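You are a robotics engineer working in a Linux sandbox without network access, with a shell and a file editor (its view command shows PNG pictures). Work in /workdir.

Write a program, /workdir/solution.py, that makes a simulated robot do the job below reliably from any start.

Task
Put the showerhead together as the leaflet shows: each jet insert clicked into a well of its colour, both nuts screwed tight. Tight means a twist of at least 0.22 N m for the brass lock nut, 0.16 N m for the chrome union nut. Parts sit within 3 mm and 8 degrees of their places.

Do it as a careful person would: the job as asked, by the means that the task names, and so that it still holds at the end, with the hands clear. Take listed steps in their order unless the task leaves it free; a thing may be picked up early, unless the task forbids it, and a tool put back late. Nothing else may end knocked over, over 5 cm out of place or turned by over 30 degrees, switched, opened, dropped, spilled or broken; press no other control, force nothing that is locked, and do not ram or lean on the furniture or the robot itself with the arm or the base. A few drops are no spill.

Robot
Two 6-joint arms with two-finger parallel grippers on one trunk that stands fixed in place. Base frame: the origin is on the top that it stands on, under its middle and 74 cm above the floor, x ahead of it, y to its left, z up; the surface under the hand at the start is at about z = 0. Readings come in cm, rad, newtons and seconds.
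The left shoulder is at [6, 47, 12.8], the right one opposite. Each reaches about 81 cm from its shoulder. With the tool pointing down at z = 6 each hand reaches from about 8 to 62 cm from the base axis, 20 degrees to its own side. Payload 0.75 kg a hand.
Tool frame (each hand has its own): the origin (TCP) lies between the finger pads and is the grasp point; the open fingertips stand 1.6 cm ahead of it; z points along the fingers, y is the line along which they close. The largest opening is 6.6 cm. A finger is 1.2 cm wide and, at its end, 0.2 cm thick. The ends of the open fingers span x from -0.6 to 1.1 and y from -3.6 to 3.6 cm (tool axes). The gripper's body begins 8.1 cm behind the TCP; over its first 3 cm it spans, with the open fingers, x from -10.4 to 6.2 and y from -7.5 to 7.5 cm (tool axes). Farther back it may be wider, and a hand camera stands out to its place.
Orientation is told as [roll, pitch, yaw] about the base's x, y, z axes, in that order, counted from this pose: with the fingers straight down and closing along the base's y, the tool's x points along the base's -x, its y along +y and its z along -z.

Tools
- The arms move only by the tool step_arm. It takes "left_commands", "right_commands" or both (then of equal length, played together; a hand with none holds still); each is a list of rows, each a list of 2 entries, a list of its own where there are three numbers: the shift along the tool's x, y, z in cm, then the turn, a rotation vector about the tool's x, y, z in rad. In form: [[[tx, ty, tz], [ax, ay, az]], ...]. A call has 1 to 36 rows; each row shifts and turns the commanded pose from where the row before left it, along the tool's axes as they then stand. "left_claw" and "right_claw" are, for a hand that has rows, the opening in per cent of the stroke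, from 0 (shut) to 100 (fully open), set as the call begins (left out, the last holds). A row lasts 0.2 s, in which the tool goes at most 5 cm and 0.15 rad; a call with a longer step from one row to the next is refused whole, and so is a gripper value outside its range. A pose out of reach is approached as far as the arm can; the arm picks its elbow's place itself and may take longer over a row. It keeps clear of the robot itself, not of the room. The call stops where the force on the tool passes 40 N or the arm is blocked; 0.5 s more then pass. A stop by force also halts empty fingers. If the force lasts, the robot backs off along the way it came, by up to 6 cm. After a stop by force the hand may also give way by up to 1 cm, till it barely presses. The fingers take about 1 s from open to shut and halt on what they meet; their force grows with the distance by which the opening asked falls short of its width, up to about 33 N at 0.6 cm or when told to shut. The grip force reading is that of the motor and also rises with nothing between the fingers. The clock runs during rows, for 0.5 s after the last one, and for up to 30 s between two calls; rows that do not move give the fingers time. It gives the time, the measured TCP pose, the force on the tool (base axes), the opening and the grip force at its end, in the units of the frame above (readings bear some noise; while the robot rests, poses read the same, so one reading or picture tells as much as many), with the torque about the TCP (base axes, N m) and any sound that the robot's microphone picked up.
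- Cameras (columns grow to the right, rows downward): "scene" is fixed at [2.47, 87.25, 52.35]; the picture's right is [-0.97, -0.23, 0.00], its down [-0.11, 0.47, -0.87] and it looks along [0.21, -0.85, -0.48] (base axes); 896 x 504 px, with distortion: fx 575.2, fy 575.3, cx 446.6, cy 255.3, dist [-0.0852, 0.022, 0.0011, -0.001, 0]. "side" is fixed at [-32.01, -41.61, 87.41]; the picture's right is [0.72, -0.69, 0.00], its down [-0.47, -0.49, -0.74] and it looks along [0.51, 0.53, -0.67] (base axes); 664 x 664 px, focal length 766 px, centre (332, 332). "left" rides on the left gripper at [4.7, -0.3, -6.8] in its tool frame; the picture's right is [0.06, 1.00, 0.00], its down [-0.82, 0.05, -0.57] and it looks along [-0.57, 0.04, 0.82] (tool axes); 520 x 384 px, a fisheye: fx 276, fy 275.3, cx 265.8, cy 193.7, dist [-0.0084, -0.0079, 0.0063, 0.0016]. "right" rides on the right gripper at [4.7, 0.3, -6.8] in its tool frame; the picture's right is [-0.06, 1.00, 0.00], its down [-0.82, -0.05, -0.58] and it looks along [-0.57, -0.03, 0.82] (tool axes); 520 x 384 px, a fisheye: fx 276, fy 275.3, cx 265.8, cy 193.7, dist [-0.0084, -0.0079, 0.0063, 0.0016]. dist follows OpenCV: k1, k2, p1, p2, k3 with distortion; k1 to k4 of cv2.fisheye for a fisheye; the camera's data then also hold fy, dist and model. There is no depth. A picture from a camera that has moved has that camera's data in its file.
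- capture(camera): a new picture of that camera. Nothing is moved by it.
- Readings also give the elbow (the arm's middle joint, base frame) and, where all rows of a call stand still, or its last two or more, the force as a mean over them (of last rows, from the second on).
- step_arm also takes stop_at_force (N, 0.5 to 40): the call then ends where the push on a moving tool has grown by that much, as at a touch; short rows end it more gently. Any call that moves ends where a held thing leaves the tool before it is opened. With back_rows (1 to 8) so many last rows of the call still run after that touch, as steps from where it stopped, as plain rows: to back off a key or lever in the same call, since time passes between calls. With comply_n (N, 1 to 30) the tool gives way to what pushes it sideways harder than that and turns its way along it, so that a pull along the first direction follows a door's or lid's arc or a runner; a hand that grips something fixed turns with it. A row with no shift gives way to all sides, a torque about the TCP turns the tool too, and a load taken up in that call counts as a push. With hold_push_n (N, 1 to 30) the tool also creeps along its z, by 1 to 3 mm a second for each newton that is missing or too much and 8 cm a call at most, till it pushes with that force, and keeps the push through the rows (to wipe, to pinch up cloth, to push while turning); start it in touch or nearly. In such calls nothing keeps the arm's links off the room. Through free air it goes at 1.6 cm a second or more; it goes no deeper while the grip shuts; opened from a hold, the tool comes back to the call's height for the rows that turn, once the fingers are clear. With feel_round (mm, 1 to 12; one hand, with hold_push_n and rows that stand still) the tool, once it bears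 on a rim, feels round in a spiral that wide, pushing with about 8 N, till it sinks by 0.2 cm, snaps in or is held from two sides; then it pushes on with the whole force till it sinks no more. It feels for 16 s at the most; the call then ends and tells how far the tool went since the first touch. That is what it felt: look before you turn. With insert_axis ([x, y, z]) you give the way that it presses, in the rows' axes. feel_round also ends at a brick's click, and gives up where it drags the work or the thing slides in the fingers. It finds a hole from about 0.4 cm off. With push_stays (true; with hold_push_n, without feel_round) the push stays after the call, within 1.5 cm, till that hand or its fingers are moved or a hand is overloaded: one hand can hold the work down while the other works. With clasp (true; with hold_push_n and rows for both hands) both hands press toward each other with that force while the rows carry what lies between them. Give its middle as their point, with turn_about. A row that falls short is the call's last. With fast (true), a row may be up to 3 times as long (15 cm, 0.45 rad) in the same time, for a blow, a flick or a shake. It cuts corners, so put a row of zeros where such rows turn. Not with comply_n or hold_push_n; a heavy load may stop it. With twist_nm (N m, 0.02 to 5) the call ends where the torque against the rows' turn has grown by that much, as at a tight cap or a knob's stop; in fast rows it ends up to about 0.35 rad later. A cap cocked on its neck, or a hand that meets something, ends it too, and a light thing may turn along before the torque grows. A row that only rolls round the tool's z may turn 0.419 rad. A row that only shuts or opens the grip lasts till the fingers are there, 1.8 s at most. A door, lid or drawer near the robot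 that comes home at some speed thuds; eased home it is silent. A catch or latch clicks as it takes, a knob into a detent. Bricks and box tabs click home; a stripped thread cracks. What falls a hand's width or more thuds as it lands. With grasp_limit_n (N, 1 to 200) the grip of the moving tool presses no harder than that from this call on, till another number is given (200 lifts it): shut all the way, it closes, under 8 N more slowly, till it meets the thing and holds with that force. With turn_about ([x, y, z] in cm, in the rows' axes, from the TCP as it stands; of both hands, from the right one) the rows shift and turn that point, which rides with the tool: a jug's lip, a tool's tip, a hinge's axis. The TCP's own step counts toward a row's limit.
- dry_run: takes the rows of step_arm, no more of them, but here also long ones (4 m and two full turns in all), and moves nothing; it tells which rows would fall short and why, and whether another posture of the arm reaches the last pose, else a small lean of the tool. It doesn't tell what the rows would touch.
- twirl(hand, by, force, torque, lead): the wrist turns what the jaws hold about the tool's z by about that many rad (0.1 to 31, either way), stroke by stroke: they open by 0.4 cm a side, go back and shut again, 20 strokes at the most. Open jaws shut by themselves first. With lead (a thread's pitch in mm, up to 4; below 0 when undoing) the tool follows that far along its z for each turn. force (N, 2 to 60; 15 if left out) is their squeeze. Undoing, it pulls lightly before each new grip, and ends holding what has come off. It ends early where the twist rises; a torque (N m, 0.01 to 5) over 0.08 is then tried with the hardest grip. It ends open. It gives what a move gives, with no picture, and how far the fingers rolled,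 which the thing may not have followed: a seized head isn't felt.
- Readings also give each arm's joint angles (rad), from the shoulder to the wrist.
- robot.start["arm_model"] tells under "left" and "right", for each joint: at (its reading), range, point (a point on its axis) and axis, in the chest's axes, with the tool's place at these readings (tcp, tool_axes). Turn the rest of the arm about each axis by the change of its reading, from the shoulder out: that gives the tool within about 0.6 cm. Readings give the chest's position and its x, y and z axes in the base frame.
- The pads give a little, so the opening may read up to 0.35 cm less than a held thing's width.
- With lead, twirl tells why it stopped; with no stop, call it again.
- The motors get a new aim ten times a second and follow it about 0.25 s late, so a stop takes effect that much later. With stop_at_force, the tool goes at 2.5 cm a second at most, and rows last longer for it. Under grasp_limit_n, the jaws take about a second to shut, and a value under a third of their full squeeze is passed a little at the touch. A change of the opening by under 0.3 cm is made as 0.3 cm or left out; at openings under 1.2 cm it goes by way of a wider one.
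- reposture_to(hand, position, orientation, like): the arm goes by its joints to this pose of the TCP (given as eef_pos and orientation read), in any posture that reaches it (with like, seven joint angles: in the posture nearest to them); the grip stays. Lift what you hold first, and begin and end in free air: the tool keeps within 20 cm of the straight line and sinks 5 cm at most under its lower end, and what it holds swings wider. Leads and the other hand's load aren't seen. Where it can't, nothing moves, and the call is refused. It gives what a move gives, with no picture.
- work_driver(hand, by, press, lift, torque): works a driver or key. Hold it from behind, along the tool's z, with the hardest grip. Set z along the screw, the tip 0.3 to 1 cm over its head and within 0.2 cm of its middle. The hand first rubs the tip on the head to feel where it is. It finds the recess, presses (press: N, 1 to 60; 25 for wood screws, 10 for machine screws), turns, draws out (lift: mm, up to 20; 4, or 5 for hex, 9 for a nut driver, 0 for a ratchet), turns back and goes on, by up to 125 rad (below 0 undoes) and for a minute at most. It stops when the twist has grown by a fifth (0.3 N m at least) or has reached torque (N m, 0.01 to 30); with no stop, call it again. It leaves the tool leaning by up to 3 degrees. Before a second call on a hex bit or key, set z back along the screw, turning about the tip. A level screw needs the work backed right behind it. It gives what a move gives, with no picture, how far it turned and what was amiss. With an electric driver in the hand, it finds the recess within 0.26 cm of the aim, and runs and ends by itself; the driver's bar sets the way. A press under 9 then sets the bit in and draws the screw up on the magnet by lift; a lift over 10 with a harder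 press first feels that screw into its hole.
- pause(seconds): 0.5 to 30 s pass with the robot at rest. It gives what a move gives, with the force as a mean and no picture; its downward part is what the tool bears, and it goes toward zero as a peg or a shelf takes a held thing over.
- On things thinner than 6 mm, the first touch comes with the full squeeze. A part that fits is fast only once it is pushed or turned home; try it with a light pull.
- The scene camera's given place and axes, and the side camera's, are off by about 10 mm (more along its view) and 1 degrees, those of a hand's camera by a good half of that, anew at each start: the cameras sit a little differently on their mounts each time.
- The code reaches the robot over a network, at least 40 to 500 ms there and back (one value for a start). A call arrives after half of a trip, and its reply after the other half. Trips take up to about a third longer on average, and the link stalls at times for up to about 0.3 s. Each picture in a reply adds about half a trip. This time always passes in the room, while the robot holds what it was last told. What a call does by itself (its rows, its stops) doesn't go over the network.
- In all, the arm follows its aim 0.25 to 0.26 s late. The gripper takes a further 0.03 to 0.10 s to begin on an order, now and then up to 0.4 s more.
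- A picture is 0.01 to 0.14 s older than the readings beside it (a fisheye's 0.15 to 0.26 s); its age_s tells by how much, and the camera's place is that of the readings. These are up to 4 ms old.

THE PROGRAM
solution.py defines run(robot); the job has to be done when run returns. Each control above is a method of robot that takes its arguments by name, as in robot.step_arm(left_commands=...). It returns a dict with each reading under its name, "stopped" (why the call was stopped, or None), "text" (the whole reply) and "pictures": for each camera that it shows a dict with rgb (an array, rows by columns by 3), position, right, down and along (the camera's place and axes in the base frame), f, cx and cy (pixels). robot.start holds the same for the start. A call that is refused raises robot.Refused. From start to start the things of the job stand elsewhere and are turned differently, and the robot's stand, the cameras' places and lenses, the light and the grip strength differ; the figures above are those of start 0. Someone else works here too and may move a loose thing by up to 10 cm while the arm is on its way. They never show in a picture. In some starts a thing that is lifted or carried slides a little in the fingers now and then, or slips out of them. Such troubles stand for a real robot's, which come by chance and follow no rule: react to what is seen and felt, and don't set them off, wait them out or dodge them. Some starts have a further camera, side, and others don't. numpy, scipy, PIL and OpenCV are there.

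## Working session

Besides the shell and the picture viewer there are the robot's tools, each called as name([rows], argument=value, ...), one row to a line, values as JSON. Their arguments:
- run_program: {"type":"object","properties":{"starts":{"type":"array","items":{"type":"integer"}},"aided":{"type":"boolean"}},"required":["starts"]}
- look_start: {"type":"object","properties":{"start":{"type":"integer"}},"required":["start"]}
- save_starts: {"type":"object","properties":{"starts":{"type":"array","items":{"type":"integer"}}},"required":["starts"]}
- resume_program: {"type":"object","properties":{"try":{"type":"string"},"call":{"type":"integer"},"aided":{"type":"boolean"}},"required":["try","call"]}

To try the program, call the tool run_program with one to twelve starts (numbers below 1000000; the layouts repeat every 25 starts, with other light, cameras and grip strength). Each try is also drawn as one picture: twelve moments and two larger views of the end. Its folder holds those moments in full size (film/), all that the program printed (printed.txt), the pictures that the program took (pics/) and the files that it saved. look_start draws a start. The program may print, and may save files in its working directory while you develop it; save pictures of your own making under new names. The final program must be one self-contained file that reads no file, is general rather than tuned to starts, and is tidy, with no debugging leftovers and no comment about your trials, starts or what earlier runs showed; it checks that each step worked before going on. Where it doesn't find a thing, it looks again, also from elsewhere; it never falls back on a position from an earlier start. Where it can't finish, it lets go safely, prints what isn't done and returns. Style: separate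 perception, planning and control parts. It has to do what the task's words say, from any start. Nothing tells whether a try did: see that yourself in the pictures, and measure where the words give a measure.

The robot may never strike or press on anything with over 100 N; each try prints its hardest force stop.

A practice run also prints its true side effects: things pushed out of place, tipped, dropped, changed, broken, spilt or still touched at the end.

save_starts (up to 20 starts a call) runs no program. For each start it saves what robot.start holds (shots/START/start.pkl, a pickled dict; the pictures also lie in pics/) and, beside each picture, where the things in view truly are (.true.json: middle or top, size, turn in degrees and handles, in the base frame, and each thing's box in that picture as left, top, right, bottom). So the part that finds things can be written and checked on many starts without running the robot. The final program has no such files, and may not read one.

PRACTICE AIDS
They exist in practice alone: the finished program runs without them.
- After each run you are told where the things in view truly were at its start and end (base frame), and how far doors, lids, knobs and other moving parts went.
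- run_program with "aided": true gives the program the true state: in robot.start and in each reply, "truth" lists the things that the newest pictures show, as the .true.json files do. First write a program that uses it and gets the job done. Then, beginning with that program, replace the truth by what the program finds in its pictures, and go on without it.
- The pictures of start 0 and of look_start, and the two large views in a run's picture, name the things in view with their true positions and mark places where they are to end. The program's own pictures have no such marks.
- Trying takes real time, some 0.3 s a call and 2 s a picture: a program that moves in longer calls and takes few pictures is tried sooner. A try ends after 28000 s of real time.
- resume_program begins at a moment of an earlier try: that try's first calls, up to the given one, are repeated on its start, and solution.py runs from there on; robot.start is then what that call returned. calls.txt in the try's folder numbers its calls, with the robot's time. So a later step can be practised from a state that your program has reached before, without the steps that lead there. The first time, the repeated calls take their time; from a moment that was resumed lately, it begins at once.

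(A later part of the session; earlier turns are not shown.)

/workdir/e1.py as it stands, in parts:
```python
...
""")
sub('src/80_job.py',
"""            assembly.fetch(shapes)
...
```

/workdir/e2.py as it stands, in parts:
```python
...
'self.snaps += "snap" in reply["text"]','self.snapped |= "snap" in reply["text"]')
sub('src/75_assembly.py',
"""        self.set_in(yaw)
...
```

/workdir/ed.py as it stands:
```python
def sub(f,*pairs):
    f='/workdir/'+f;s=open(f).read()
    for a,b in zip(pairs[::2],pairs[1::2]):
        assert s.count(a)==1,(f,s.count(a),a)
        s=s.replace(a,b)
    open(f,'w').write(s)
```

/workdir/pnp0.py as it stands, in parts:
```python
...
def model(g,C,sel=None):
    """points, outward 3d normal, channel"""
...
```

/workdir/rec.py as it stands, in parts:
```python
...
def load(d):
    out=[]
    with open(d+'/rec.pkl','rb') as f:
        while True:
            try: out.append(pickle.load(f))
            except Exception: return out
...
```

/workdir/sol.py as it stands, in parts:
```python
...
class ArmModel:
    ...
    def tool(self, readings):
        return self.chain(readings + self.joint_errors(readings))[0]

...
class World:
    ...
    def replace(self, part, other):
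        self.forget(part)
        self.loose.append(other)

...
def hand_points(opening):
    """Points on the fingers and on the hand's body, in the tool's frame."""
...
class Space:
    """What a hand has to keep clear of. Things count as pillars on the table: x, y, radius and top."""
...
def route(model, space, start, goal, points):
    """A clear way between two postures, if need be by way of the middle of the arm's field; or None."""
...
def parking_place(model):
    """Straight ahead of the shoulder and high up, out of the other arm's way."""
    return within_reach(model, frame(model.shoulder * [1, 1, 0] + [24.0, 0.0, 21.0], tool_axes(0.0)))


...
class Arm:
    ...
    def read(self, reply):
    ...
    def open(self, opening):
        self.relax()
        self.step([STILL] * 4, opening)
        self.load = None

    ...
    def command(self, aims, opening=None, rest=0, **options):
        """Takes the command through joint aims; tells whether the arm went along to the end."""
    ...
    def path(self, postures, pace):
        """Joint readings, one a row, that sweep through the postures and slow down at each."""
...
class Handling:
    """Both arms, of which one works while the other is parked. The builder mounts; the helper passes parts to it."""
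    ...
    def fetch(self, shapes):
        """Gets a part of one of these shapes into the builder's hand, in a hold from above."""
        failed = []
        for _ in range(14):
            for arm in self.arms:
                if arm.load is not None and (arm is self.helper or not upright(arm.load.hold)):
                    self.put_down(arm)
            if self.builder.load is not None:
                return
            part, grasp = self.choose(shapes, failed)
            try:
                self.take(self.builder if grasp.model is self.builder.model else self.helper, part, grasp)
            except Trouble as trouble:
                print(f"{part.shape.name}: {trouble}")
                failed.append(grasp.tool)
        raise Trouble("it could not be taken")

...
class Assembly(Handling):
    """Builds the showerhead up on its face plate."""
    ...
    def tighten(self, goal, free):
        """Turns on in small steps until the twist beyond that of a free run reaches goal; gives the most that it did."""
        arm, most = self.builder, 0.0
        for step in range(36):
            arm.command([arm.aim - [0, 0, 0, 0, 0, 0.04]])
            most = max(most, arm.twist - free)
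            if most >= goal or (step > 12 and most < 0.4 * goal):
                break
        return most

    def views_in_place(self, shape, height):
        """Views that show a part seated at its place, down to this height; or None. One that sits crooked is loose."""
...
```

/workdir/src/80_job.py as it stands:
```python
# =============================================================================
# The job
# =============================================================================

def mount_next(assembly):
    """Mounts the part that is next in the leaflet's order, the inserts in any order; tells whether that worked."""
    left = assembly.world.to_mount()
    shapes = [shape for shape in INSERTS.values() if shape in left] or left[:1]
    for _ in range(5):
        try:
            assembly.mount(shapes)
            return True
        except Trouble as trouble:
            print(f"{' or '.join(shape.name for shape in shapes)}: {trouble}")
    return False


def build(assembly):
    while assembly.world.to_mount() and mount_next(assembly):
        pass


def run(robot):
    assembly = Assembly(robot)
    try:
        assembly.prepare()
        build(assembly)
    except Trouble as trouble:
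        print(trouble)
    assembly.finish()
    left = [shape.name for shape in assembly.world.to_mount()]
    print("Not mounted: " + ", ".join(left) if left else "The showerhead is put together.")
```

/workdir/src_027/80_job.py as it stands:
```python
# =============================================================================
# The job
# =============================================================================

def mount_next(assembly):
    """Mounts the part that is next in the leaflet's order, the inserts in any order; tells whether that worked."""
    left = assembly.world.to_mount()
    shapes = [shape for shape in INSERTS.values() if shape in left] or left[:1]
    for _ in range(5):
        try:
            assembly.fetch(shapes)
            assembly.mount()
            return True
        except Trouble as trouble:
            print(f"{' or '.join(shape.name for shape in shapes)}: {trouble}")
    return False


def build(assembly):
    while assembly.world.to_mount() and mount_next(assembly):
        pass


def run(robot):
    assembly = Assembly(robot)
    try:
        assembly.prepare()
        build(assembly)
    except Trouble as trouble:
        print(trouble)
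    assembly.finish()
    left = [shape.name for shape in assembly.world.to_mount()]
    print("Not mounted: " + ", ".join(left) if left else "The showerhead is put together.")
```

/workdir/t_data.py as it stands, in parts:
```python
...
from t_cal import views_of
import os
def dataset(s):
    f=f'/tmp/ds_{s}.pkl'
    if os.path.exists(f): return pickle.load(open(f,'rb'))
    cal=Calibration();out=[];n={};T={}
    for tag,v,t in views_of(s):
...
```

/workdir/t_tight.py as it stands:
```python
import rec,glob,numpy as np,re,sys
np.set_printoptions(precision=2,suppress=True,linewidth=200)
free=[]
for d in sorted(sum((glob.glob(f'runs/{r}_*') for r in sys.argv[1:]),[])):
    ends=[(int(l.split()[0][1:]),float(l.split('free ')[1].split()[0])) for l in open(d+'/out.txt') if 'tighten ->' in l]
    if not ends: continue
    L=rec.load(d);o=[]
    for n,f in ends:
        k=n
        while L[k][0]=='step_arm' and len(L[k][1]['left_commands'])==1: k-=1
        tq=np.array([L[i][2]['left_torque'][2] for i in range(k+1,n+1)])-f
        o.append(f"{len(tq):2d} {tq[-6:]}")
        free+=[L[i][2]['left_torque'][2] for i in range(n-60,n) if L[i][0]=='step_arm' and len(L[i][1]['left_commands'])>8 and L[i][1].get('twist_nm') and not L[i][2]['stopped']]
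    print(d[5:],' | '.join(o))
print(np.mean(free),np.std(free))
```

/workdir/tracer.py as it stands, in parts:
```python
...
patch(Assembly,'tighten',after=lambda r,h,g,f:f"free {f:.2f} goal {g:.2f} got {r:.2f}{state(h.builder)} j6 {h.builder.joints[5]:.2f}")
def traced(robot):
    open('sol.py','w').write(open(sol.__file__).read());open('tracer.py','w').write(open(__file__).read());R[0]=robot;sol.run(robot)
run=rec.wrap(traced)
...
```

```bash
cd /workdir && python3 - <<'EOF'
from ed import sub
sub('src/75_assembly.py',
'''        """Turns on in small steps until the twist beyond that of a free run reaches goal; gives the most that it did."""
        arm, most = self.builder, 0.0
        for step in range(36):
            arm.command([arm.aim - [0, 0, 0, 0, 0, 0.04]])
            most = max(most, arm.twist - free)
''','''        """Turns on in small steps until the twist beyond that of a free run reaches goal; gives the most that it did.

        Readings are noisy, so it goes by the mean of two in a row.
        """
        arm, most, twists = self.builder, 0.0, [0.0]
        for step in range(40):
            arm.command([arm.aim - [0, 0, 0, 0, 0, 0.035]])
            twists.append(arm.twist - free)
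            most = max(most, np.mean(twists[-2:]))
''',
"(step > 12 and most < 0.4 * goal)","(step > 14 and most < 0.4 * goal)")
sub('src/80_job.py',
"""    except Trouble as trouble:
        print(trouble)
""","""    except Exception as error:
        print(f"The work had to stop: {error}")
""")
s=open('tracer.py').read()
s=s.replace("def traced(robot):","""import os
if os.getcwd().endswith(('start215','start269')):
    _t=Assembly.tighten
    Assembly.tighten=lambda h,g,f:_t(h,0.45 if g<.3 else g,f)
def traced(robot):""")
open('tracer.py','w').write(s)
EOF
python3 build.py && awk 'length>120' sol.py | wc -l && awk 'length>125' sol.py | wc -l && python3 -c "import tracer" && cat > t_park.py <<'EOF'
import pickle,numpy as np
from sol import *
class R: pass
bad=0
for s in list(range(25))+list(range(200,300)):
    r=R();r.start=pickle.load(open(f'shots/{s}/start.pkl','rb'));h=Handling(r)
    for a in h.arms:
        p=parking_place(a.model);w=None if p is None else route(a.model,Space(h.world),a.joints,p,hand_points(6.6))
        if w is None: print(s,a.side,'no way');continue
        z=min(a.model.tool(j)[2,3] for j in a.path(w,1.0))
        if z<14: print(s,a.side,round(z,1))
print('done')
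EOF
timeout 500 python3 t_park.py
```

```text
2290 lines
26
7
done
```

run_program(starts=[118,249,226,234,270,251,269,215,259,228,243,261], aided=true)

```text
start 118: the program ran to its end; ended at 1731 s after 827 calls; force stops 0; side effects: none; picture: runs/034_start118/film.png
truly, at the start (base frame, cm): spreader disc middle [39.5, 41.4, 1.7], turned -39.0 degrees; back shell middle [39.2, -11.5, 3.3], turned -90.0 degrees; rubber washer middle [41.5, 22.5, 2.1], turned -90.0 degrees; red strainer middle [20.5, 20.2, 1.6], turned -150.0 degrees; brass swivel middle [12.9, 34.7, 1.1], turned 126.0 degrees; orange jet insert middle [10.0, 5.5, 1.0], turned -142.0 degrees; green jet insert middle [16.9, -23.4, 1.2], turned 178.0 degrees; orange jet insert middle [12.8, -0.3, 1.0], turned -60.0 degrees; green jet insert middle [20.0, 15.7, 1.9], turned 169.0 degrees; orange jet insert middle [20.7, -14.6, 1.9], turned 69.0 degrees; green jet insert middle [26.6, -19.6, 1.9], turned 48.0 degrees; brass lock nut middle [20.0, 28.0, 2.2], turned 151.0 degrees; chrome union nut middle [9.4, 24.0, 1.6], turned -50.0 degrees; orange t-shirt middle [35.6, 61.8, 3.2], its own corners (two of the hem, then the upper outer ends) [[36.0, 53.9, 0.1], [35.2, 61.1, 0.1], [45.4, 66.7, 0.1], [27.9, 56.3, 0.1]], the middle of its top edge [37.9, 70.2, 0.5], 20% lying open; face plate middle [33.1, 10.0, 4.6], turned -90.0 degrees; blue work board middle [33.0, 10.0, 1.1], turned -90.0 degrees
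truly, at the end (base frame, cm): spreader disc middle [34.3, 9.7, 4.2], turned -78.0 degrees; back shell middle [34.3, 9.7, 4.4], turned -52.0 degrees; rubber washer middle [34.3, 9.7, 6.9], turned -110.0 degrees; red strainer middle [34.3, 9.7, 10.0], turned -145.0 degrees; brass swivel middle [34.3, 9.7, 11.8], turned -69.0 degrees; orange jet insert middle [36.5, 13.4, 2.4], turned -150.0 degrees; green jet insert middle [32.0, 6.1, 2.4], turned 175.0 degrees; orange jet insert middle [30.0, 9.9, 2.4], turned 21.0 degrees; green jet insert middle [38.5, 9.6, 2.4], turned -127.0 degrees; orange jet insert middle [36.3, 5.9, 2.4], turned 82.0 degrees; green jet insert middle [32.2, 13.5, 2.4], turned 72.0 degrees; brass lock nut middle [34.3, 9.7, 8.5], turned -51.0 degrees; chrome union nut middle [34.3, 9.7, 10.5], turned -63.0 degrees; orange t-shirt middle [35.6, 61.8, 3.2], its own corners (two of the hem, then the upper outer ends) [[36.0, 53.9, 0.1], [35.2, 61.1, 0.1], [45.4, 66.7, 0.1], [27.9, 56.3, 0.1]], the middle of its top edge [37.9, 70.2, 0.5], 20% lying open; face plate middle [33.2, 9.8, 4.6], turned -92.0 degrees; blue work board middle [33.1, 10.0, 1.1], turned -90.0 degrees

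start 249: the program ran to its end; ended at 1838 s after 831 calls; force stops 0; side effects: none; picture: runs/034_start249/film.png
truly, at the start (base frame, cm): spreader disc middle [40.4, 35.5, 1.8], turned 72.0 degrees; back shell middle [39.2, -11.5, 3.3], turned -90.0 degrees; rubber washer middle [41.5, 22.5, 2.1], turned -90.0 degrees; red strainer middle [25.7, 35.8, 1.6], turned -143.0 degrees; brass swivel middle [21.2, 30.7, 3.1], turned -123.0 degrees; orange jet insert middle [20.1, -2.5, 1.9], turned 165.0 degrees; green jet insert middle [28.0, -2.5, 1.9], turned -90.0 degrees; orange jet insert middle [8.5, -0.8, 1.0], turned -2.0 degrees; green jet insert middle [20.9, -19.6, 1.9], turned -21.0 degrees; orange jet insert middle [29.0, -15.9, 1.9], turned -134.0 degrees; green jet insert middle [27.4, -8.7, 1.9], turned 133.0 degrees; brass lock nut middle [28.4, 24.6, 2.2], turned 132.0 degrees; chrome union nut middle [23.4, 45.1, 1.6], turned -104.0 degrees; orange t-shirt middle [35.6, 61.8, 3.2], its own corners (two of the hem, then the upper outer ends) [[36.0, 53.9, 0.1], [35.2, 61.1, 0.1], [45.4, 66.7, 0.1], [27.9, 56.3, 0.1]], the middle of its top edge [37.9, 70.2, 0.5], 20% lying open; face plate middle [33.1, 10.0, 4.6], turned -90.0 degrees; blue work board middle [33.0, 10.0, 1.1], turned -90.0 degrees
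truly, at the end (base frame, cm): spreader disc middle [34.3, 9.8, 4.2], turned 37.0 degrees; back shell middle [34.2, 9.8, 4.4], turned -51.0 degrees; rubber washer middle [34.3, 9.8, 6.9], turned -89.0 degrees; red strainer middle [34.2, 9.8, 10.0], turned -171.0 degrees; brass swivel middle [34.3, 9.8, 11.8], turned -132.0 degrees; orange jet insert middle [36.5, 13.5, 2.4], turned 160.0 degrees; green jet insert middle [38.5, 9.7, 2.4], turned -25.0 degrees; orange jet insert middle [36.3, 6.0, 2.4], turned -6.0 degrees; green jet insert middle [32.0, 6.1, 2.4], turned -63.0 degrees; orange jet insert middle [29.9, 9.9, 2.4], turned -50.0 degrees; green jet insert middle [32.2, 13.6, 2.4], turned 152.0 degrees; brass lock nut middle [34.2, 9.8, 8.5], turned 115.0 degrees; chrome union nut middle [34.2, 9.8, 10.5], turned -150.0 degrees; orange t-shirt middle [35.6, 61.8, 3.2], its own corners (two of the hem, then the upper outer ends) [[36.0, 53.9, 0.1], [35.2, 61.1, 0.1], [45.4, 66.7, 0.1], [27.9, 56.3, 0.1]], the middle of its top edge [37.9, 70.2, 0.5], 20% lying open; face plate middle [33.1, 9.8, 4.6], turned -92.0 degrees; blue work board middle [33.1, 10.0, 1.1], turned -90.0 degrees

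start 226: the program ran to its end; ended at 1916 s after 781 calls; force stops 0; side effects: none; picture: runs/034_start226/film.png
truly, at the start (base frame, cm): spreader disc middle [38.6, 39.5, 1.8], turned -59.0 degrees; back shell middle [39.2, -11.5, 3.3], turned -90.0 degrees; rubber washer middle [41.5, 22.5, 2.1], turned -90.0 degrees; red strainer middle [7.7, 23.9, 0.7], turned -35.0 degrees; brass swivel middle [28.8, 46.7, 1.1], turned 8.0 degrees; orange jet insert middle [14.1, 2.9, 1.0], turned 118.0 degrees; green jet insert middle [28.0, -2.5, 1.9], turned -90.0 degrees; orange jet insert middle [18.4, -1.9, 1.4], turned -167.0 degrees; green jet insert middle [21.6, -19.2, 1.9], turned -70.0 degrees; orange jet insert middle [20.8, 14.4, 1.9], turned -24.0 degrees; green jet insert middle [20.7, 9.6, 1.9], turned 164.0 degrees; brass lock nut middle [26.3, 35.9, 2.2], turned 174.0 degrees; chrome union nut middle [23.4, 23.5, 2.5], turned -178.0 degrees; orange t-shirt middle [35.6, 61.8, 3.2], its own corners (two of the hem, then the upper outer ends) [[36.0, 53.9, 0.1], [35.2, 61.1, 0.1], [45.4, 66.7, 0.1], [27.9, 56.3, 0.1]], the middle of its top edge [37.9, 70.2, 0.5], 20% lying open; face plate middle [33.1, 10.0, 4.6], turned -90.0 degrees; blue work board middle [33.0, 10.0, 1.1], turned -90.0 degrees
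truly, at the end (base frame, cm): spreader disc middle [34.3, 10.1, 4.2], turned -102.0 degrees; back shell middle [34.3, 10.1, 4.4], turned -38.0 degrees; rubber washer middle [34.3, 10.1, 6.9], turned -110.0 degrees; red strainer middle [34.3, 10.0, 10.0], turned -2.0 degrees; brass swivel middle [34.3, 10.0, 11.8], turned 179.0 degrees; orange jet insert middle [29.9, 10.1, 2.4], turned -168.0 degrees; green jet insert middle [32.1, 13.8, 2.4], turned -84.0 degrees; orange jet insert middle [36.4, 6.3, 2.4], turned 143.0 degrees; green jet insert middle [32.1, 6.3, 2.4], turned -110.0 degrees; orange jet insert middle [36.4, 13.7, 2.4], turned -78.0 degrees; green jet insert middle [38.5, 10.0, 2.4], turned -127.0 degrees; brass lock nut middle [34.2, 10.0, 8.5], turned 140.0 degrees; chrome union nut middle [34.2, 10.0, 10.5], turned 112.0 degrees; orange t-shirt middle [35.6, 61.8, 3.2], its own corners (two of the hem, then the upper outer ends) [[36.0, 53.9, 0.1], [35.2, 61.1, 0.1], [45.4, 66.7, 0.1], [27.9, 56.3, 0.1]], the middle of its top edge [37.9, 70.2, 0.5], 20% lying open; face plate middle [33.1, 10.0, 4.6], turned -91.0 degrees; blue work board middle [33.0, 10.0, 1.1], turned -90.0 degrees

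start 234: the program ran to its end; ended at 1668 s after 838 calls; force stops 0; side effects: none; picture: runs/034_start234/film.png
truly, at the start (base frame, cm): spreader disc middle [39.3, 34.2, 1.8], turned -15.0 degrees; back shell middle [39.2, -11.5, 3.3], turned -90.0 degrees; rubber washer middle [41.5, 22.5, 2.1], turned -90.0 degrees; red strainer middle [20.2, 39.3, 1.6], turned -139.0 degrees; brass swivel middle [27.6, 46.7, 2.2], turned 165.0 degrees; orange jet insert middle [21.9, 6.4, 1.9], turned -106.0 degrees; green jet insert middle [23.0, -22.2, 1.3], turned 75.0 degrees; orange jet insert middle [9.1, 2.9, 1.0], turned 178.0 degrees; green jet insert middle [28.6, -14.0, 1.9], turned -4.0 degrees; orange jet insert middle [26.9, -0.8, 1.9], turned 125.0 degrees; green jet insert middle [21.9, 16.9, 1.9], turned 38.0 degrees; brass lock nut middle [13.0, 29.7, 1.3], turned 21.0 degrees; chrome union nut middle [24.8, 24.4, 2.5], turned -36.0 degrees; orange t-shirt middle [35.6, 61.8, 3.2], its own corners (two of the hem, then the upper outer ends) [[36.0, 53.9, 0.1], [35.2, 61.1, 0.1], [45.4, 66.7, 0.1], [27.9, 56.3, 0.1]], the middle of its top edge [37.9, 70.2, 0.5], 20% lying open; face plate middle [33.1, 10.0, 4.6], turned -90.0 degrees; blue work board middle [33.0, 10.0, 1.1], turned -90.0 degrees
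truly, at the end (base frame, cm): spreader disc middle [34.1, 9.9, 4.2], turned -48.0 degrees; back shell middle [34.1, 9.8, 4.4], turned -51.0 degrees; rubber washer middle [34.1, 9.8, 6.9], turned -109.0 degrees; red strainer middle [34.2, 9.8, 10.0], turned -159.0 degrees; brass swivel middle [34.2, 9.8, 11.8], turned 109.0 degrees; orange jet insert middle [29.9, 9.9, 2.4], turned -37.0 degrees; green jet insert middle [31.9, 6.1, 2.4], turned 3.0 degrees; orange jet insert middle [36.2, 6.0, 2.4], turned 143.0 degrees; green jet insert middle [32.1, 13.6, 2.4], turned 45.0 degrees; orange jet insert middle [36.4, 13.5, 2.4], turned 70.0 degrees; green jet insert middle [38.5, 9.7, 2.4], turned 100.0 degrees; brass lock nut middle [34.2, 9.8, 8.5], turned 31.0 degrees; chrome union nut middle [34.2, 9.8, 10.5], turned -34.0 degrees; orange t-shirt middle [35.6, 61.8, 3.2], its own corners (two of the hem, then the upper outer ends) [[36.0, 53.9, 0.1], [35.2, 61.1, 0.1], [45.4, 66.7, 0.1], [27.9, 56.3, 0.1]], the middle of its top edge [37.9, 70.2, 0.5], 20% lying open; face plate middle [33.1, 9.8, 4.6], turned -91.0 degrees; blue work board middle [33.0, 9.9, 1.1], turned -90.0 degrees

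start 270: the program ran to its end; ended at 1965 s after 826 calls; force stops 0; side effects: none; picture: runs/034_start270/film.png
truly, at the start (base frame, cm): spreader disc middle [39.6, 38.6, 1.8], turned -31.0 degrees; back shell middle [39.2, -11.5, 3.3], turned -90.0 degrees; rubber washer middle [41.5, 22.5, 2.1], turned -90.0 degrees; red strainer middle [20.3, 40.7, 1.6], turned 117.0 degrees; brass swivel middle [21.0, 30.0, 3.1], turned -77.0 degrees; orange jet insert middle [16.8, -1.0, 1.2], turned -87.0 degrees; green jet insert middle [28.4, -12.9, 1.9], turned -105.0 degrees; orange jet insert middle [11.7, 4.8, 1.0], turned -132.0 degrees; green jet insert middle [20.3, 10.9, 1.9], turned 48.0 degrees; orange jet insert middle [21.4, -22.2, 1.3], turned 179.0 degrees; green jet insert middle [27.9, -20.1, 1.9], turned 136.0 degrees; brass lock nut middle [14.0, 24.5, 1.3], turned -73.0 degrees; chrome union nut middle [23.4, 24.0, 2.5], turned 117.0 degrees; face plate middle [33.1, 10.0, 4.6], turned -90.0 degrees; blue work board middle [33.0, 10.0, 1.1], turned -90.0 degrees; showerhead leaflet middle [59.1, 5.1, 13.3], turned -90.0 degrees
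truly, at the end (base frame, cm): spreader disc middle [34.2, 9.9, 4.2], turned -71.0 degrees; back shell middle [34.2, 9.8, 4.4], turned -52.0 degrees; rubber washer middle [34.2, 9.8, 6.9], turned -100.0 degrees; red strainer middle [34.3, 9.8, 10.0], turned 86.0 degrees; brass swivel middle [34.2, 9.8, 11.8], turned -89.0 degrees; orange jet insert middle [36.2, 6.0, 2.4], turned 153.0 degrees; green jet insert middle [32.2, 13.6, 2.4], turned -53.0 degrees; orange jet insert middle [36.5, 13.5, 2.4], turned -170.0 degrees; green jet insert middle [38.5, 9.7, 2.4], turned 115.0 degrees; orange jet insert middle [29.9, 10.0, 2.4], turned -131.0 degrees; green jet insert middle [31.9, 6.2, 2.4], turned 102.0 degrees; brass lock nut middle [34.2, 9.8, 8.5], turned -66.0 degrees; chrome union nut middle [34.2, 9.8, 10.5], turned 62.0 degrees; orange t-shirt middle [35.6, 61.8, 3.2], its own corners (two of the hem, then the upper outer ends) [[36.0, 53.9, 0.1], [35.2, 61.1, 0.1], [45.4, 66.7, 0.1], [27.9, 56.3, 0.1]], the middle of its top edge [37.9, 70.2, 0.5], 20% lying open; face plate middle [33.1, 9.9, 4.6], turned -92.0 degrees; blue work board middle [33.0, 10.0, 1.1], turned -90.0 degrees

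start 251: the program ran to its end; ended at 1563 s after 780 calls; force stops 0; side effects: none; picture: runs/034_start251/film.png
truly, at the start (base frame, cm): spreader disc middle [38.6, 39.5, 1.8], turned -59.0 degrees; back shell middle [39.2, -11.5, 3.3], turned -90.0 degrees; rubber washer middle [41.5, 22.5, 2.1], turned -90.0 degrees; red strainer middle [7.7, 23.9, 0.7], turned -35.0 degrees; brass swivel middle [28.8, 46.7, 1.1], turned 8.0 degrees; orange jet insert middle [14.1, 2.9, 1.0], turned 118.0 degrees; green jet insert middle [28.0, -2.5, 1.9], turned -90.0 degrees; orange jet insert middle [18.4, -1.9, 1.4], turned -167.0 degrees; green jet insert middle [21.6, -19.2, 1.9], turned -70.0 degrees; orange jet insert middle [20.8, 14.4, 1.9], turned -24.0 degrees; green jet insert middle [20.7, 9.6, 1.9], turned 164.0 degrees; brass lock nut middle [26.3, 35.9, 2.2], turned 174.0 degrees; chrome union nut middle [23.4, 23.5, 2.5], turned -178.0 degrees; orange t-shirt middle [35.6, 61.8, 3.2], its own corners (two of the hem, then the upper outer ends) [[36.0, 53.9, 0.1], [35.2, 61.1, 0.1], [45.4, 66.7, 0.1], [27.9, 56.3, 0.1]], the middle of its top edge [37.9, 70.2, 0.5], 20% lying open; face plate middle [33.1, 10.0, 4.6], turned -90.0 degrees; blue work board middle [33.0, 10.0, 1.1], turned -90.0 degrees
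truly, at the end (base frame, cm): spreader disc middle [34.2, 9.8, 4.2], turned -100.0 degrees; back shell middle [34.2, 9.7, 4.4], turned -51.0 degrees; rubber washer middle [34.2, 9.8, 6.9], turned -103.0 degrees; red strainer middle [34.2, 9.8, 10.0], turned -5.0 degrees; brass swivel middle [34.2, 9.8, 11.8], turned -177.0 degrees; orange jet insert middle [29.9, 9.9, 2.4], turned -168.0 degrees; green jet insert middle [32.2, 13.6, 2.4], turned -85.0 degrees; orange jet insert middle [36.2, 6.0, 2.4], turned 141.0 degrees; green jet insert middle [31.9, 6.1, 2.4], turned -112.0 degrees; orange jet insert middle [36.5, 13.4, 2.4], turned -80.0 degrees; green jet insert middle [38.5, 9.6, 2.4], turned -129.0 degrees; brass lock nut middle [34.2, 9.8, 8.5], turned 142.0 degrees; chrome union nut middle [34.2, 9.8, 10.5], turned 141.0 degrees; orange t-shirt middle [35.6, 61.8, 3.2], its own corners (two of the hem, then the upper outer ends) [[36.0, 53.9, 0.1], [35.2, 61.1, 0.1], [45.4, 66.7, 0.1], [27.9, 56.3, 0.1]], the middle of its top edge [37.9, 70.2, 0.5], 20% lying open; face plate middle [33.1, 9.8, 4.6], turned -92.0 degrees; blue work board middle [33.0, 10.0, 1.1], turned -90.0 degrees

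start 269: the program ran to its end; ended at 1600 s after 843 calls; force stops 0; side effects: none; picture: runs/034_start269/film.png
truly, at the start (base frame, cm): spreader disc middle [40.4, 33.7, 1.8], turned 5.0 degrees; back shell middle [39.2, -11.5, 3.3], turned -90.0 degrees; rubber washer middle [41.5, 22.5, 2.1], turned -90.0 degrees; red strainer middle [28.9, 20.5, 1.6], turned 80.0 degrees; brass swivel middle [26.1, 35.0, 3.1], turned 91.0 degrees; orange jet insert middle [24.0, 0.4, 1.9], turned 1.0 degrees; green jet insert middle [25.6, -20.5, 1.9], turned -1.0 degrees; orange jet insert middle [20.2, -7.8, 1.9], turned 163.0 degrees; green jet insert middle [29.2, -6.5, 1.9], turned 16.0 degrees; orange jet insert middle [20.9, -18.8, 1.9], turned 146.0 degrees; green jet insert middle [28.9, -13.1, 1.9], turned 120.0 degrees; brass lock nut middle [9.8, 31.0, 1.3], turned 38.0 degrees; chrome union nut middle [15.0, 24.6, 1.6], turned 178.0 degrees; face plate middle [33.1, 10.0, 4.6], turned -90.0 degrees; blue work board middle [33.0, 10.0, 1.1], turned -90.0 degrees; showerhead leaflet middle [60.1, 13.9, 13.3], turned -91.0 degrees
truly, at the end (base frame, cm): spreader disc middle [34.2, 9.8, 4.2], turned -28.0 degrees; back shell middle [34.2, 9.7, 4.3], turned -51.0 degrees; rubber washer middle [34.2, 9.8, 6.9], turned -110.0 degrees; brass swivel middle [34.2, 9.8, 11.8], turned 55.0 degrees; orange jet insert middle [36.4, 13.5, 2.4], turned -52.0 degrees; green jet insert middle [31.9, 6.1, 2.4], turned -38.0 degrees; orange jet insert middle [29.9, 9.9, 2.4], turned -124.0 degrees; green jet insert middle [38.5, 9.7, 2.4], turned 95.0 degrees; orange jet insert middle [36.2, 6.0, 2.4], turned 161.0 degrees; green jet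 insert middle [32.1, 13.6, 2.4], turned 172.0 degrees; brass lock nut middle [34.2, 9.8, 8.5], turned -25.0 degrees; chrome union nut middle [34.2, 9.8, 10.5], turned 117.0 degrees; orange t-shirt middle [35.6, 61.8, 3.2], its own corners (two of the hem, then the upper outer ends) [[36.0, 53.9, 0.1], [35.2, 61.1, 0.1], [45.4, 66.7, 0.1], [27.9, 56.3, 0.1]], the middle of its top edge [37.9, 70.2, 0.5], 20% lying open; face plate middle [33.1, 9.8, 4.6], turned -92.0 degrees; blue work board middle [33.0, 10.0, 1.1], turned -90.0 degrees

start 215: the program ran to its end; ended at 1584 s after 816 calls; force stops 0; side effects: none; picture: runs/034_start215/film.png
truly, at the start (base frame, cm): spreader disc middle [41.4, 40.7, 1.8], turned 33.0 degrees; back shell middle [39.2, -11.5, 3.3], turned -90.0 degrees; rubber washer middle [41.5, 22.5, 2.1], turned -90.0 degrees; red strainer middle [28.7, 40.8, 1.6], turned -95.0 degrees; brass swivel middle [25.3, 45.3, 2.2], turned 14.0 degrees; orange jet insert middle [14.2, 3.1, 1.0], turned -6.0 degrees; green jet insert middle [23.0, -19.3, 1.9], turned 58.0 degrees; orange jet insert middle [11.2, -2.9, 1.0], turned 72.0 degrees; green jet insert middle [28.2, -19.5, 1.9], turned 54.0 degrees; orange jet insert middle [22.7, -14.5, 1.9], turned -90.0 degrees; green jet insert middle [29.1, -7.9, 1.9], turned -64.0 degrees; brass lock nut middle [13.2, 21.7, 1.3], turned -28.0 degrees; chrome union nut middle [30.2, 24.7, 2.5], turned -7.0 degrees; face plate middle [33.1, 10.0, 4.6], turned -90.0 degrees; blue work board middle [33.0, 10.0, 1.1], turned -90.0 degrees; showerhead leaflet middle [60.6, 7.3, 13.3], turned -91.0 degrees
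truly, at the end (base frame, cm): spreader disc middle [34.0, 9.9, 4.2], turned -8.0 degrees; back shell middle [34.0, 9.9, 4.3], turned -50.0 degrees; rubber washer middle [34.1, 9.9, 6.9], turned -99.0 degrees; red strainer middle [34.1, 9.9, 10.0], turned -141.0 degrees; brass swivel middle [34.1, 9.9, 11.8], turned -44.0 degrees; orange jet insert middle [36.3, 13.6, 2.4], turned -46.0 degrees; green jet insert middle [32.0, 13.7, 2.4], turned 75.0 degrees; orange jet insert middle [29.8, 10.0, 2.4], turned 139.0 degrees; green jet insert middle [31.8, 6.2, 2.4], turned 20.0 degrees; orange jet insert middle [36.1, 6.2, 2.4], turned -75.0 degrees; green jet insert middle [38.4, 9.8, 2.4], turned 57.0 degrees; brass lock nut middle [34.1, 9.9, 8.5], turned -24.0 degrees; chrome union nut middle [34.1, 9.9, 10.5], turned -26.0 degrees; orange t-shirt middle [35.6, 61.8, 3.2], its own corners (two of the hem, then the upper outer ends) [[36.0, 53.9, 0.1], [35.2, 61.1, 0.1], [45.4, 66.7, 0.1], [27.9, 56.3, 0.1]], the middle of its top edge [37.9, 70.2, 0.5], 20% lying open; face plate middle [33.0, 9.9, 4.6], turned -91.0 degrees; blue work board middle [33.0, 10.0, 1.1], turned -90.0 degrees

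start 259: the program ran to its end; ended at 1547 s after 792 calls; force stops 0; side effects: none; picture: runs/034_start259/film.png
truly, at the start (base frame, cm): spreader disc middle [39.3, 34.2, 1.8], turned -15.0 degrees; back shell middle [39.2, -11.5, 3.3], turned -90.0 degrees; rubber washer middle [41.5, 22.5, 2.1], turned -90.0 degrees; red strainer middle [20.2, 39.3, 1.6], turned -139.0 degrees; brass swivel middle [27.6, 46.7, 2.2], turned 165.0 degrees; orange jet insert middle [21.9, 6.4, 1.9], turned -106.0 degrees; green jet insert middle [23.0, -22.2, 1.3], turned 75.0 degrees; orange jet insert middle [9.1, 2.9, 1.0], turned 178.0 degrees; green jet insert middle [28.6, -14.0, 1.9], turned -4.0 degrees; orange jet insert middle [26.9, -0.8, 1.9], turned 125.0 degrees; green jet insert middle [21.9, 16.9, 1.9], turned 38.0 degrees; brass lock nut middle [13.0, 29.7, 1.3], turned 21.0 degrees; chrome union nut middle [24.8, 24.4, 2.5], turned -36.0 degrees; orange t-shirt middle [35.6, 61.8, 3.2], its own corners (two of the hem, then the upper outer ends) [[36.0, 53.9, 0.1], [35.2, 61.1, 0.1], [45.4, 66.7, 0.1], [27.9, 56.3, 0.1]], the middle of its top edge [37.9, 70.2, 0.5], 20% lying open; face plate middle [33.1, 10.0, 4.6], turned -90.0 degrees; blue work board middle [33.0, 10.0, 1.1], turned -90.0 degrees
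truly, at the end (base frame, cm): spreader disc middle [34.3, 10.0, 4.2], turned -48.0 degrees; back shell middle [34.3, 9.9, 4.4], turned -51.0 degrees; rubber washer middle [34.2, 10.0, 6.9], turned -109.0 degrees; red strainer middle [34.3, 9.9, 10.0], turned -161.0 degrees; brass swivel middle [34.3, 9.9, 11.8], turned 111.0 degrees; orange jet insert middle [36.4, 13.6, 2.4], turned -156.0 degrees; green jet insert middle [32.0, 6.3, 2.4], turned 4.0 degrees; orange jet insert middle [36.3, 6.2, 2.4], turned 146.0 degrees; green jet insert middle [32.1, 13.7, 2.4], turned 36.0 degrees; orange jet insert middle [29.9, 10.0, 2.4], turned -169.0 degrees; green jet insert middle [38.5, 9.9, 2.4], turned 100.0 degrees; brass lock nut middle [34.2, 9.9, 8.5], turned 31.0 degrees; chrome union nut middle [34.2, 9.9, 10.5], turned -27.0 degrees; orange t-shirt middle [35.6, 61.8, 3.2], its own corners (two of the hem, then the upper outer ends) [[36.0, 53.9, 0.1], [35.2, 61.1, 0.1], [45.4, 66.7, 0.1], [27.9, 56.3, 0.1]], the middle of its top edge [37.9, 70.2, 0.5], 20% lying open; face plate middle [33.1, 10.0, 4.6], turned -91.0 degrees; blue work board middle [33.0, 10.0, 1.1], turned -90.0 degrees

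start 228: the program ran to its end; ended at 1911 s after 811 calls; force stops 0; side effects: none; picture: runs/034_start228/film.png
truly, at the start (base frame, cm): spreader disc middle [37.1, 32.8, 1.8], turned 3.0 degrees; back shell middle [41.4, -10.5, 3.3], turned -91.0 degrees; rubber washer middle [41.5, 22.5, 2.1], turned -90.0 degrees; red strainer middle [20.3, 39.3, 1.6], turned -47.0 degrees; brass swivel middle [16.2, 25.7, 2.2], turned 143.0 degrees; orange jet insert middle [13.0, -4.1, 1.0], turned 107.0 degrees; green jet insert middle [28.1, -6.4, 1.9], turned -67.0 degrees; orange jet insert middle [16.8, 5.6, 1.2], turned -87.0 degrees; green jet insert middle [16.8, -18.8, 1.2], turned -87.0 degrees; orange jet insert middle [30.7, -22.1, 1.4], turned 173.0 degrees; green jet insert middle [27.7, -17.1, 1.9], turned 76.0 degrees; brass lock nut middle [24.7, 26.1, 2.2], turned 13.0 degrees; chrome union nut middle [26.5, 33.0, 2.5], turned -116.0 degrees; face plate middle [33.1, 10.0, 4.6], turned -90.0 degrees; blue work board middle [33.0, 10.0, 1.1], turned -90.0 degrees; showerhead leaflet middle [60.7, 6.2, 13.3], turned -91.0 degrees
truly, at the end (base frame, cm): spreader disc middle [34.0, 9.9, 4.2], turned 19.0 degrees; back shell middle [34.1, 10.0, 4.4], turned -52.0 degrees; rubber washer middle [34.0, 9.9, 6.9], turned -108.0 degrees; red strainer middle [34.0, 10.0, 10.0], turned -119.0 degrees; brass swivel middle [34.0, 10.0, 11.8], turned 149.0 degrees; orange jet insert middle [36.2, 13.7, 2.4], turned 68.0 degrees; green jet insert middle [38.3, 9.9, 2.4], turned 59.0 degrees; orange jet insert middle [36.1, 6.2, 2.4], turned -139.0 degrees; green jet insert middle [31.8, 6.3, 2.4], turned 97.0 degrees; orange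 jet insert middle [29.7, 10.0, 2.4], turned -143.0 degrees; green jet insert middle [31.9, 13.7, 2.4], turned 101.0 degrees; brass lock nut middle [34.0, 10.0, 8.5], turned -1.0 degrees; chrome union nut middle [34.0, 10.0, 10.5], turned 179.0 degrees; orange t-shirt middle [35.6, 61.8, 3.2], its own corners (two of the hem, then the upper outer ends) [[36.0, 53.9, 0.1], [35.2, 61.1, 0.1], [45.4, 66.7, 0.1], [27.9, 56.3, 0.1]], the middle of its top edge [37.9, 70.2, 0.5], 20% lying open; face plate middle [32.9, 10.0, 4.6], turned -91.0 degrees; blue work board middle [33.0, 10.0, 1.1], turned -90.0 degrees

start 243: the program ran to its end; ended at 2103 s after 907 calls; force stops 0; side effects: none; picture: runs/034_start243/film.png
truly, at the start (base frame, cm): spreader disc middle [39.5, 41.4, 1.7], turned -39.0 degrees; back shell middle [39.2, -11.5, 3.3], turned -90.0 degrees; rubber washer middle [41.5, 22.5, 2.1], turned -90.0 degrees; red strainer middle [20.5, 20.2, 1.6], turned -150.0 degrees; brass swivel middle [12.9, 34.7, 1.1], turned 126.0 degrees; orange jet insert middle [10.0, 5.5, 1.0], turned -142.0 degrees; green jet insert middle [16.9, -23.4, 1.2], turned 178.0 degrees; orange jet insert middle [12.8, -0.3, 1.0], turned -60.0 degrees; green jet insert middle [20.0, 15.7, 1.9], turned 169.0 degrees; orange jet insert middle [20.7, -14.6, 1.9], turned 69.0 degrees; green jet insert middle [26.6, -19.6, 1.9], turned 48.0 degrees; brass lock nut middle [20.0, 28.0, 2.2], turned 151.0 degrees; chrome union nut middle [9.4, 24.0, 1.6], turned -50.0 degrees; face plate middle [33.1, 10.0, 4.6], turned -90.0 degrees; blue work board middle [33.0, 10.0, 1.1], turned -90.0 degrees
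truly, at the end (base frame, cm): spreader disc middle [34.3, 9.7, 4.2], turned -77.0 degrees; back shell middle [34.2, 9.7, 4.4], turned -53.0 degrees; rubber washer middle [34.3, 9.8, 6.9], turned -114.0 degrees; red strainer middle [34.3, 9.8, 10.0], turned -147.0 degrees; brass swivel middle [34.2, 9.8, 11.8], turned -110.0 degrees; orange jet insert middle [29.9, 9.9, 2.4], turned -30.0 degrees; green jet insert middle [32.0, 6.1, 2.4], turned 175.0 degrees; orange jet insert middle [36.5, 13.4, 2.4], turned -109.0 degrees; green jet insert middle [38.5, 9.6, 2.4], turned -126.0 degrees; orange jet insert middle [36.3, 6.0, 2.4], turned 82.0 degrees; green jet insert middle [32.2, 13.6, 2.4], turned 72.0 degrees; brass lock nut middle [34.2, 9.8, 8.5], turned 142.0 degrees; chrome union nut middle [34.2, 9.8, 10.5], turned -81.0 degrees; orange t-shirt middle [35.6, 61.8, 3.2], its own corners (two of the hem, then the upper outer ends) [[36.0, 53.9, 0.1], [35.2, 61.1, 0.1], [45.4, 66.7, 0.1], [27.9, 56.3, 0.1]], the middle of its top edge [37.9, 70.2, 0.5], 20% lying open; face plate middle [33.1, 9.8, 4.6], turned -92.0 degrees; blue work board middle [33.1, 10.0, 1.1], turned -90.0 degrees

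start 261: the program ran to its end; ended at 1634 s after 749 calls; force stops 0; side effects: none; picture: runs/034_start261/film.png
truly, at the start (base frame, cm): spreader disc middle [43.4, 39.4, 1.8], turned 94.0 degrees; back shell middle [39.2, -11.5, 3.3], turned -90.0 degrees; rubber washer middle [41.5, 22.5, 2.1], turned -90.0 degrees; red strainer middle [23.7, 41.6, 1.2], turned -35.0 degrees; brass swivel middle [28.4, 35.8, 3.1], turned -139.0 degrees; orange jet insert middle [12.6, 5.9, 1.0], turned -23.0 degrees; green jet insert middle [31.8, -1.0, 1.9], turned -100.0 degrees; orange jet insert middle [14.5, -4.5, 1.0], turned 109.0 degrees; green jet insert middle [24.2, -14.3, 1.9], turned -83.0 degrees; orange jet insert middle [23.8, -20.1, 1.9], turned -80.0 degrees; green jet insert middle [29.2, -11.3, 1.9], turned 170.0 degrees; brass lock nut middle [9.7, 24.0, 1.3], turned -177.0 degrees; chrome union nut middle [25.4, 21.5, 2.5], turned 75.0 degrees; face plate middle [33.1, 10.0, 4.6], turned -90.0 degrees; blue work board middle [33.0, 10.0, 1.1], turned -90.0 degrees; showerhead leaflet middle [61.7, 13.0, 13.3], turned -90.0 degrees
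truly, at the end (base frame, cm): spreader disc middle [34.2, 9.8, 4.2], turned 53.0 degrees; back shell middle [34.3, 9.8, 4.4], turned -36.0 degrees; rubber washer middle [34.3, 9.8, 6.9], turned -107.0 degrees; red strainer middle [34.3, 9.9, 10.0], turned -136.0 degrees; brass swivel middle [34.3, 9.8, 11.8], turned -170.0 degrees; orange jet insert middle [36.5, 13.5, 2.4], turned -64.0 degrees; green jet insert middle [38.6, 9.7, 2.4], turned -24.0 degrees; orange jet insert middle [30.0, 9.9, 2.4], turned -170.0 degrees; green jet insert middle [32.2, 13.6, 2.4], turned -66.0 degrees; orange jet insert middle [36.3, 6.0, 2.4], turned -59.0 degrees; green jet insert middle [32.0, 6.2, 2.4], turned 177.0 degrees; brass lock nut middle [34.3, 9.8, 8.5], turned -158.0 degrees; chrome union nut middle [34.3, 9.8, 10.5], turned 79.0 degrees; orange t-shirt middle [35.6, 61.8, 3.2], its own corners (two of the hem, then the upper outer ends) [[36.0, 53.9, 0.1], [35.2, 61.1, 0.1], [45.4, 66.7, 0.1], [27.9, 56.3, 0.1]], the middle of its top edge [37.9, 70.2, 0.5], 20% lying open; face plate middle [33.2, 9.8, 4.6], turned -92.0 degrees; blue work board middle [33.0, 10.0, 1.1], turned -90.0 degrees
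```

```bash
cd /workdir; for d in runs/034_*; do echo "== $d"; grep -v '^\[' $d/out.txt | grep -v '^  ' | uniq -c | cut -c1-160;  grep -n -E "NOT SEATED|return_to|press_with|out of reach|thud|crack|would" $d/out.txt | cut -c1-150 | head; done; timeout 400 python3 t_tight.py 034; grep -A12 "put_on red strainer" runs/034_start269/out.txt | sed 's/  */ /g' | cut -c1-150
```

```text
== runs/034_start118
      1 The showerhead is put together.
      1 real 2892 cpu 80
== runs/034_start215
      1  n=13 missing ()
      2 spreader disc: the spreader disc slipped out of the fingers
      1 The showerhead is put together.
      1 real 2610 cpu 53
133:[382 t711]  find -> NOT SEATED None
135:[386 t711]  find -> NOT SEATED None
137:[390 t711]  find -> NOT SEATED None
== runs/034_start226
      1 The showerhead is put together.
      1 real 3161 cpu 86
== runs/034_start228
      1 spreader disc: the spreader disc slipped out of the fingers
      1 The showerhead is put together.
      1 real 3086 cpu 65
== runs/034_start234
      1 red strainer: the red strainer slipped out of the fingers
      1 The showerhead is put together.
      1 real 2770 cpu 47
202:[639 t1251]  find -> NOT SEATED None
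204:[643 t1251]  find -> NOT SEATED None
206:[647 t1251]  find -> NOT SEATED None
== runs/034_start243
      1 brass swivel: the brass swivel slipped out of the fingers
      1 chrome union nut: the chrome union nut slipped out of the fingers
      1 The showerhead is put together.
      1 real 3293 cpu 134
249:[771 t1776]   step -> heard: thud | stopped in row 8 (left hand): the held thing left the tool; the commanded pose is now the measured one foot[ 9
253:[776 t1776]  find -> NOT SEATED None
255:[780 t1776]  find -> NOT SEATED None
257:[785 t1776]  find -> NOT SEATED None
== runs/034_start249
      1 orange jet insert: the orange jet insert slipped out of the fingers
      1 The showerhead is put together.
      1 real 2949 cpu 62
56:[167 t363]  find -> NOT SEATED None
== runs/034_start251
      1 The showerhead is put together.
      1 real 2703 cpu 90
57:[163 t326]   press_with_fingertips orange jet insert
74:[204 t398]   press_with_fingertips green jet insert
== runs/034_start259
      1 The showerhead is put together.
      1 real 2594 cpu 49
== runs/034_start261
      1 The showerhead is put together.
      1 real 2766 cpu 54
== runs/034_start269
      1  n=13 missing ()
      1 The showerhead is put together.
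      1 real 2697 cpu 49
== runs/034_start270
      1 orange jet insert: it is not where it was
      1 The showerhead is put together.
      1 real 3178 cpu 62
034_start118  5 [-0.07  0.22  0.24  0.32  0.37] | 11 [0.18 0.22 0.21 0.2  0.27 0.25]
034_start215  5 [0.   0.17 0.3  0.38 0.4 ] | 20 [0.29 0.34 0.39 0.4  0.48 0.51]
034_start226 10 [0.01 0.02 0.12 0.2  0.35 0.35] | 11 [0.16 0.21 0.24 0.22 0.25 0.26]
034_start228  6 [0.11 0.19 0.25 0.3  0.31 0.39] | 10 [0.17 0.18 0.22 0.23 0.25 0.27]
034_start234  5 [0.05 0.23 0.28 0.34 0.37] |  8 [0.21 0.17 0.18 0.22 0.24 0.26]
034_start243  8 [0.11 0.21 0.19 0.32 0.31 0.36] | 10 [0.19 0.19 0.22 0.21 0.24 0.25]
034_start249  8 [0.16 0.22 0.26 0.24 0.32 0.37] |  8 [0.2  0.23 0.23 0.25 0.26 0.26]
034_start251 10 [0.26 0.26 0.28 0.29 0.36 0.36] | 10 [0.22 0.17 0.19 0.22 0.25 0.27]
034_start259  7 [0.16 0.25 0.26 0.31 0.36 0.41] |  7 [0.17 0.2  0.23 0.23 0.27 0.29]
034_start261 10 [0.07 0.15 0.2  0.27 0.35 0.39] | 12 [0.13 0.16 0.19 0.22 0.27 0.26]
034_start269 12 [0.18 0.25 0.27 0.32 0.29 0.43] | 25 [0.39 0.31 0.39 0.45 0.46 0.52]
034_start270  8 [0.23 0.29 0.3  0.32 0.32 0.38] | 11 [0.18 0.18 0.19 0.2  0.24 0.29]
0.03965299684542587 0.021332712816923394
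[657 t1248] put_on red strainer P[34.18 9.93 9.33]
[660 t1248] fit_held -> [ 0.17 -0.01 2.24] sl-0.1 => [ 0.15 -0.01 2.27] sl-0.3 share0.83 err[ 0.05 -0.12 -0.06] T0
[670 t1274] lower -> True foot[34.17 9.96 9.28] F[0.35 0.44 7.41] o1.2
[671 t1274] fit_held -> [ 0.15 -0.01 2.27] sl-0.3 => [ 0.13 -0. 2.26] sl-0.3 share0.65 err[ 0.1 -0.14 -0.02] T0
[680 t1274] sight -> <fit [34.24 9.98 9.35] t1.4 share1.00> err[ 0.12 -0.12 0.04] T0
[680 t1274] measure -> True [34.19 9.94 0.02] yaw-0.5
[680 t1274] take <brass swivel [26.35 35.06 3.12] t0 h-67 s0.88 d24 err[0.25 0.06 0.02] T0><grasp c0.0 L slant-0 tilt0 yaw-30>
[683 t1274] inspect -> <brass swivel [26.3 35.03 3.2 ] t0 h32 s0.74 d13 err[0.2 0.03 0.1 ] T0>
[687 t1304] shut -> tip[26.15 34.94 3.58] F[ 0.58 -0.29 3.91] o1.45
[690 t1304] fit_held -> [ 0.26 -0. 4.25] sl0.1 => [ 0.27 -0. 4.28] sl0.5 share0.98 err[0.21 0.05 0.01] T0
[690 t1304] put_on brass swivel P[34.19 9.94 9.57]
[693 t1304] fit_held -> [ 0.27 -0. 4.28] sl0.5 => [0.26 0. 4.29] sl0.4 share0.77 err[ 0.06 -0.15 0.02] T1
[705 t1336] lower -> True foot[34.25 9.84 9.62] F[-0.54 1.22 10.07] o1.45
```

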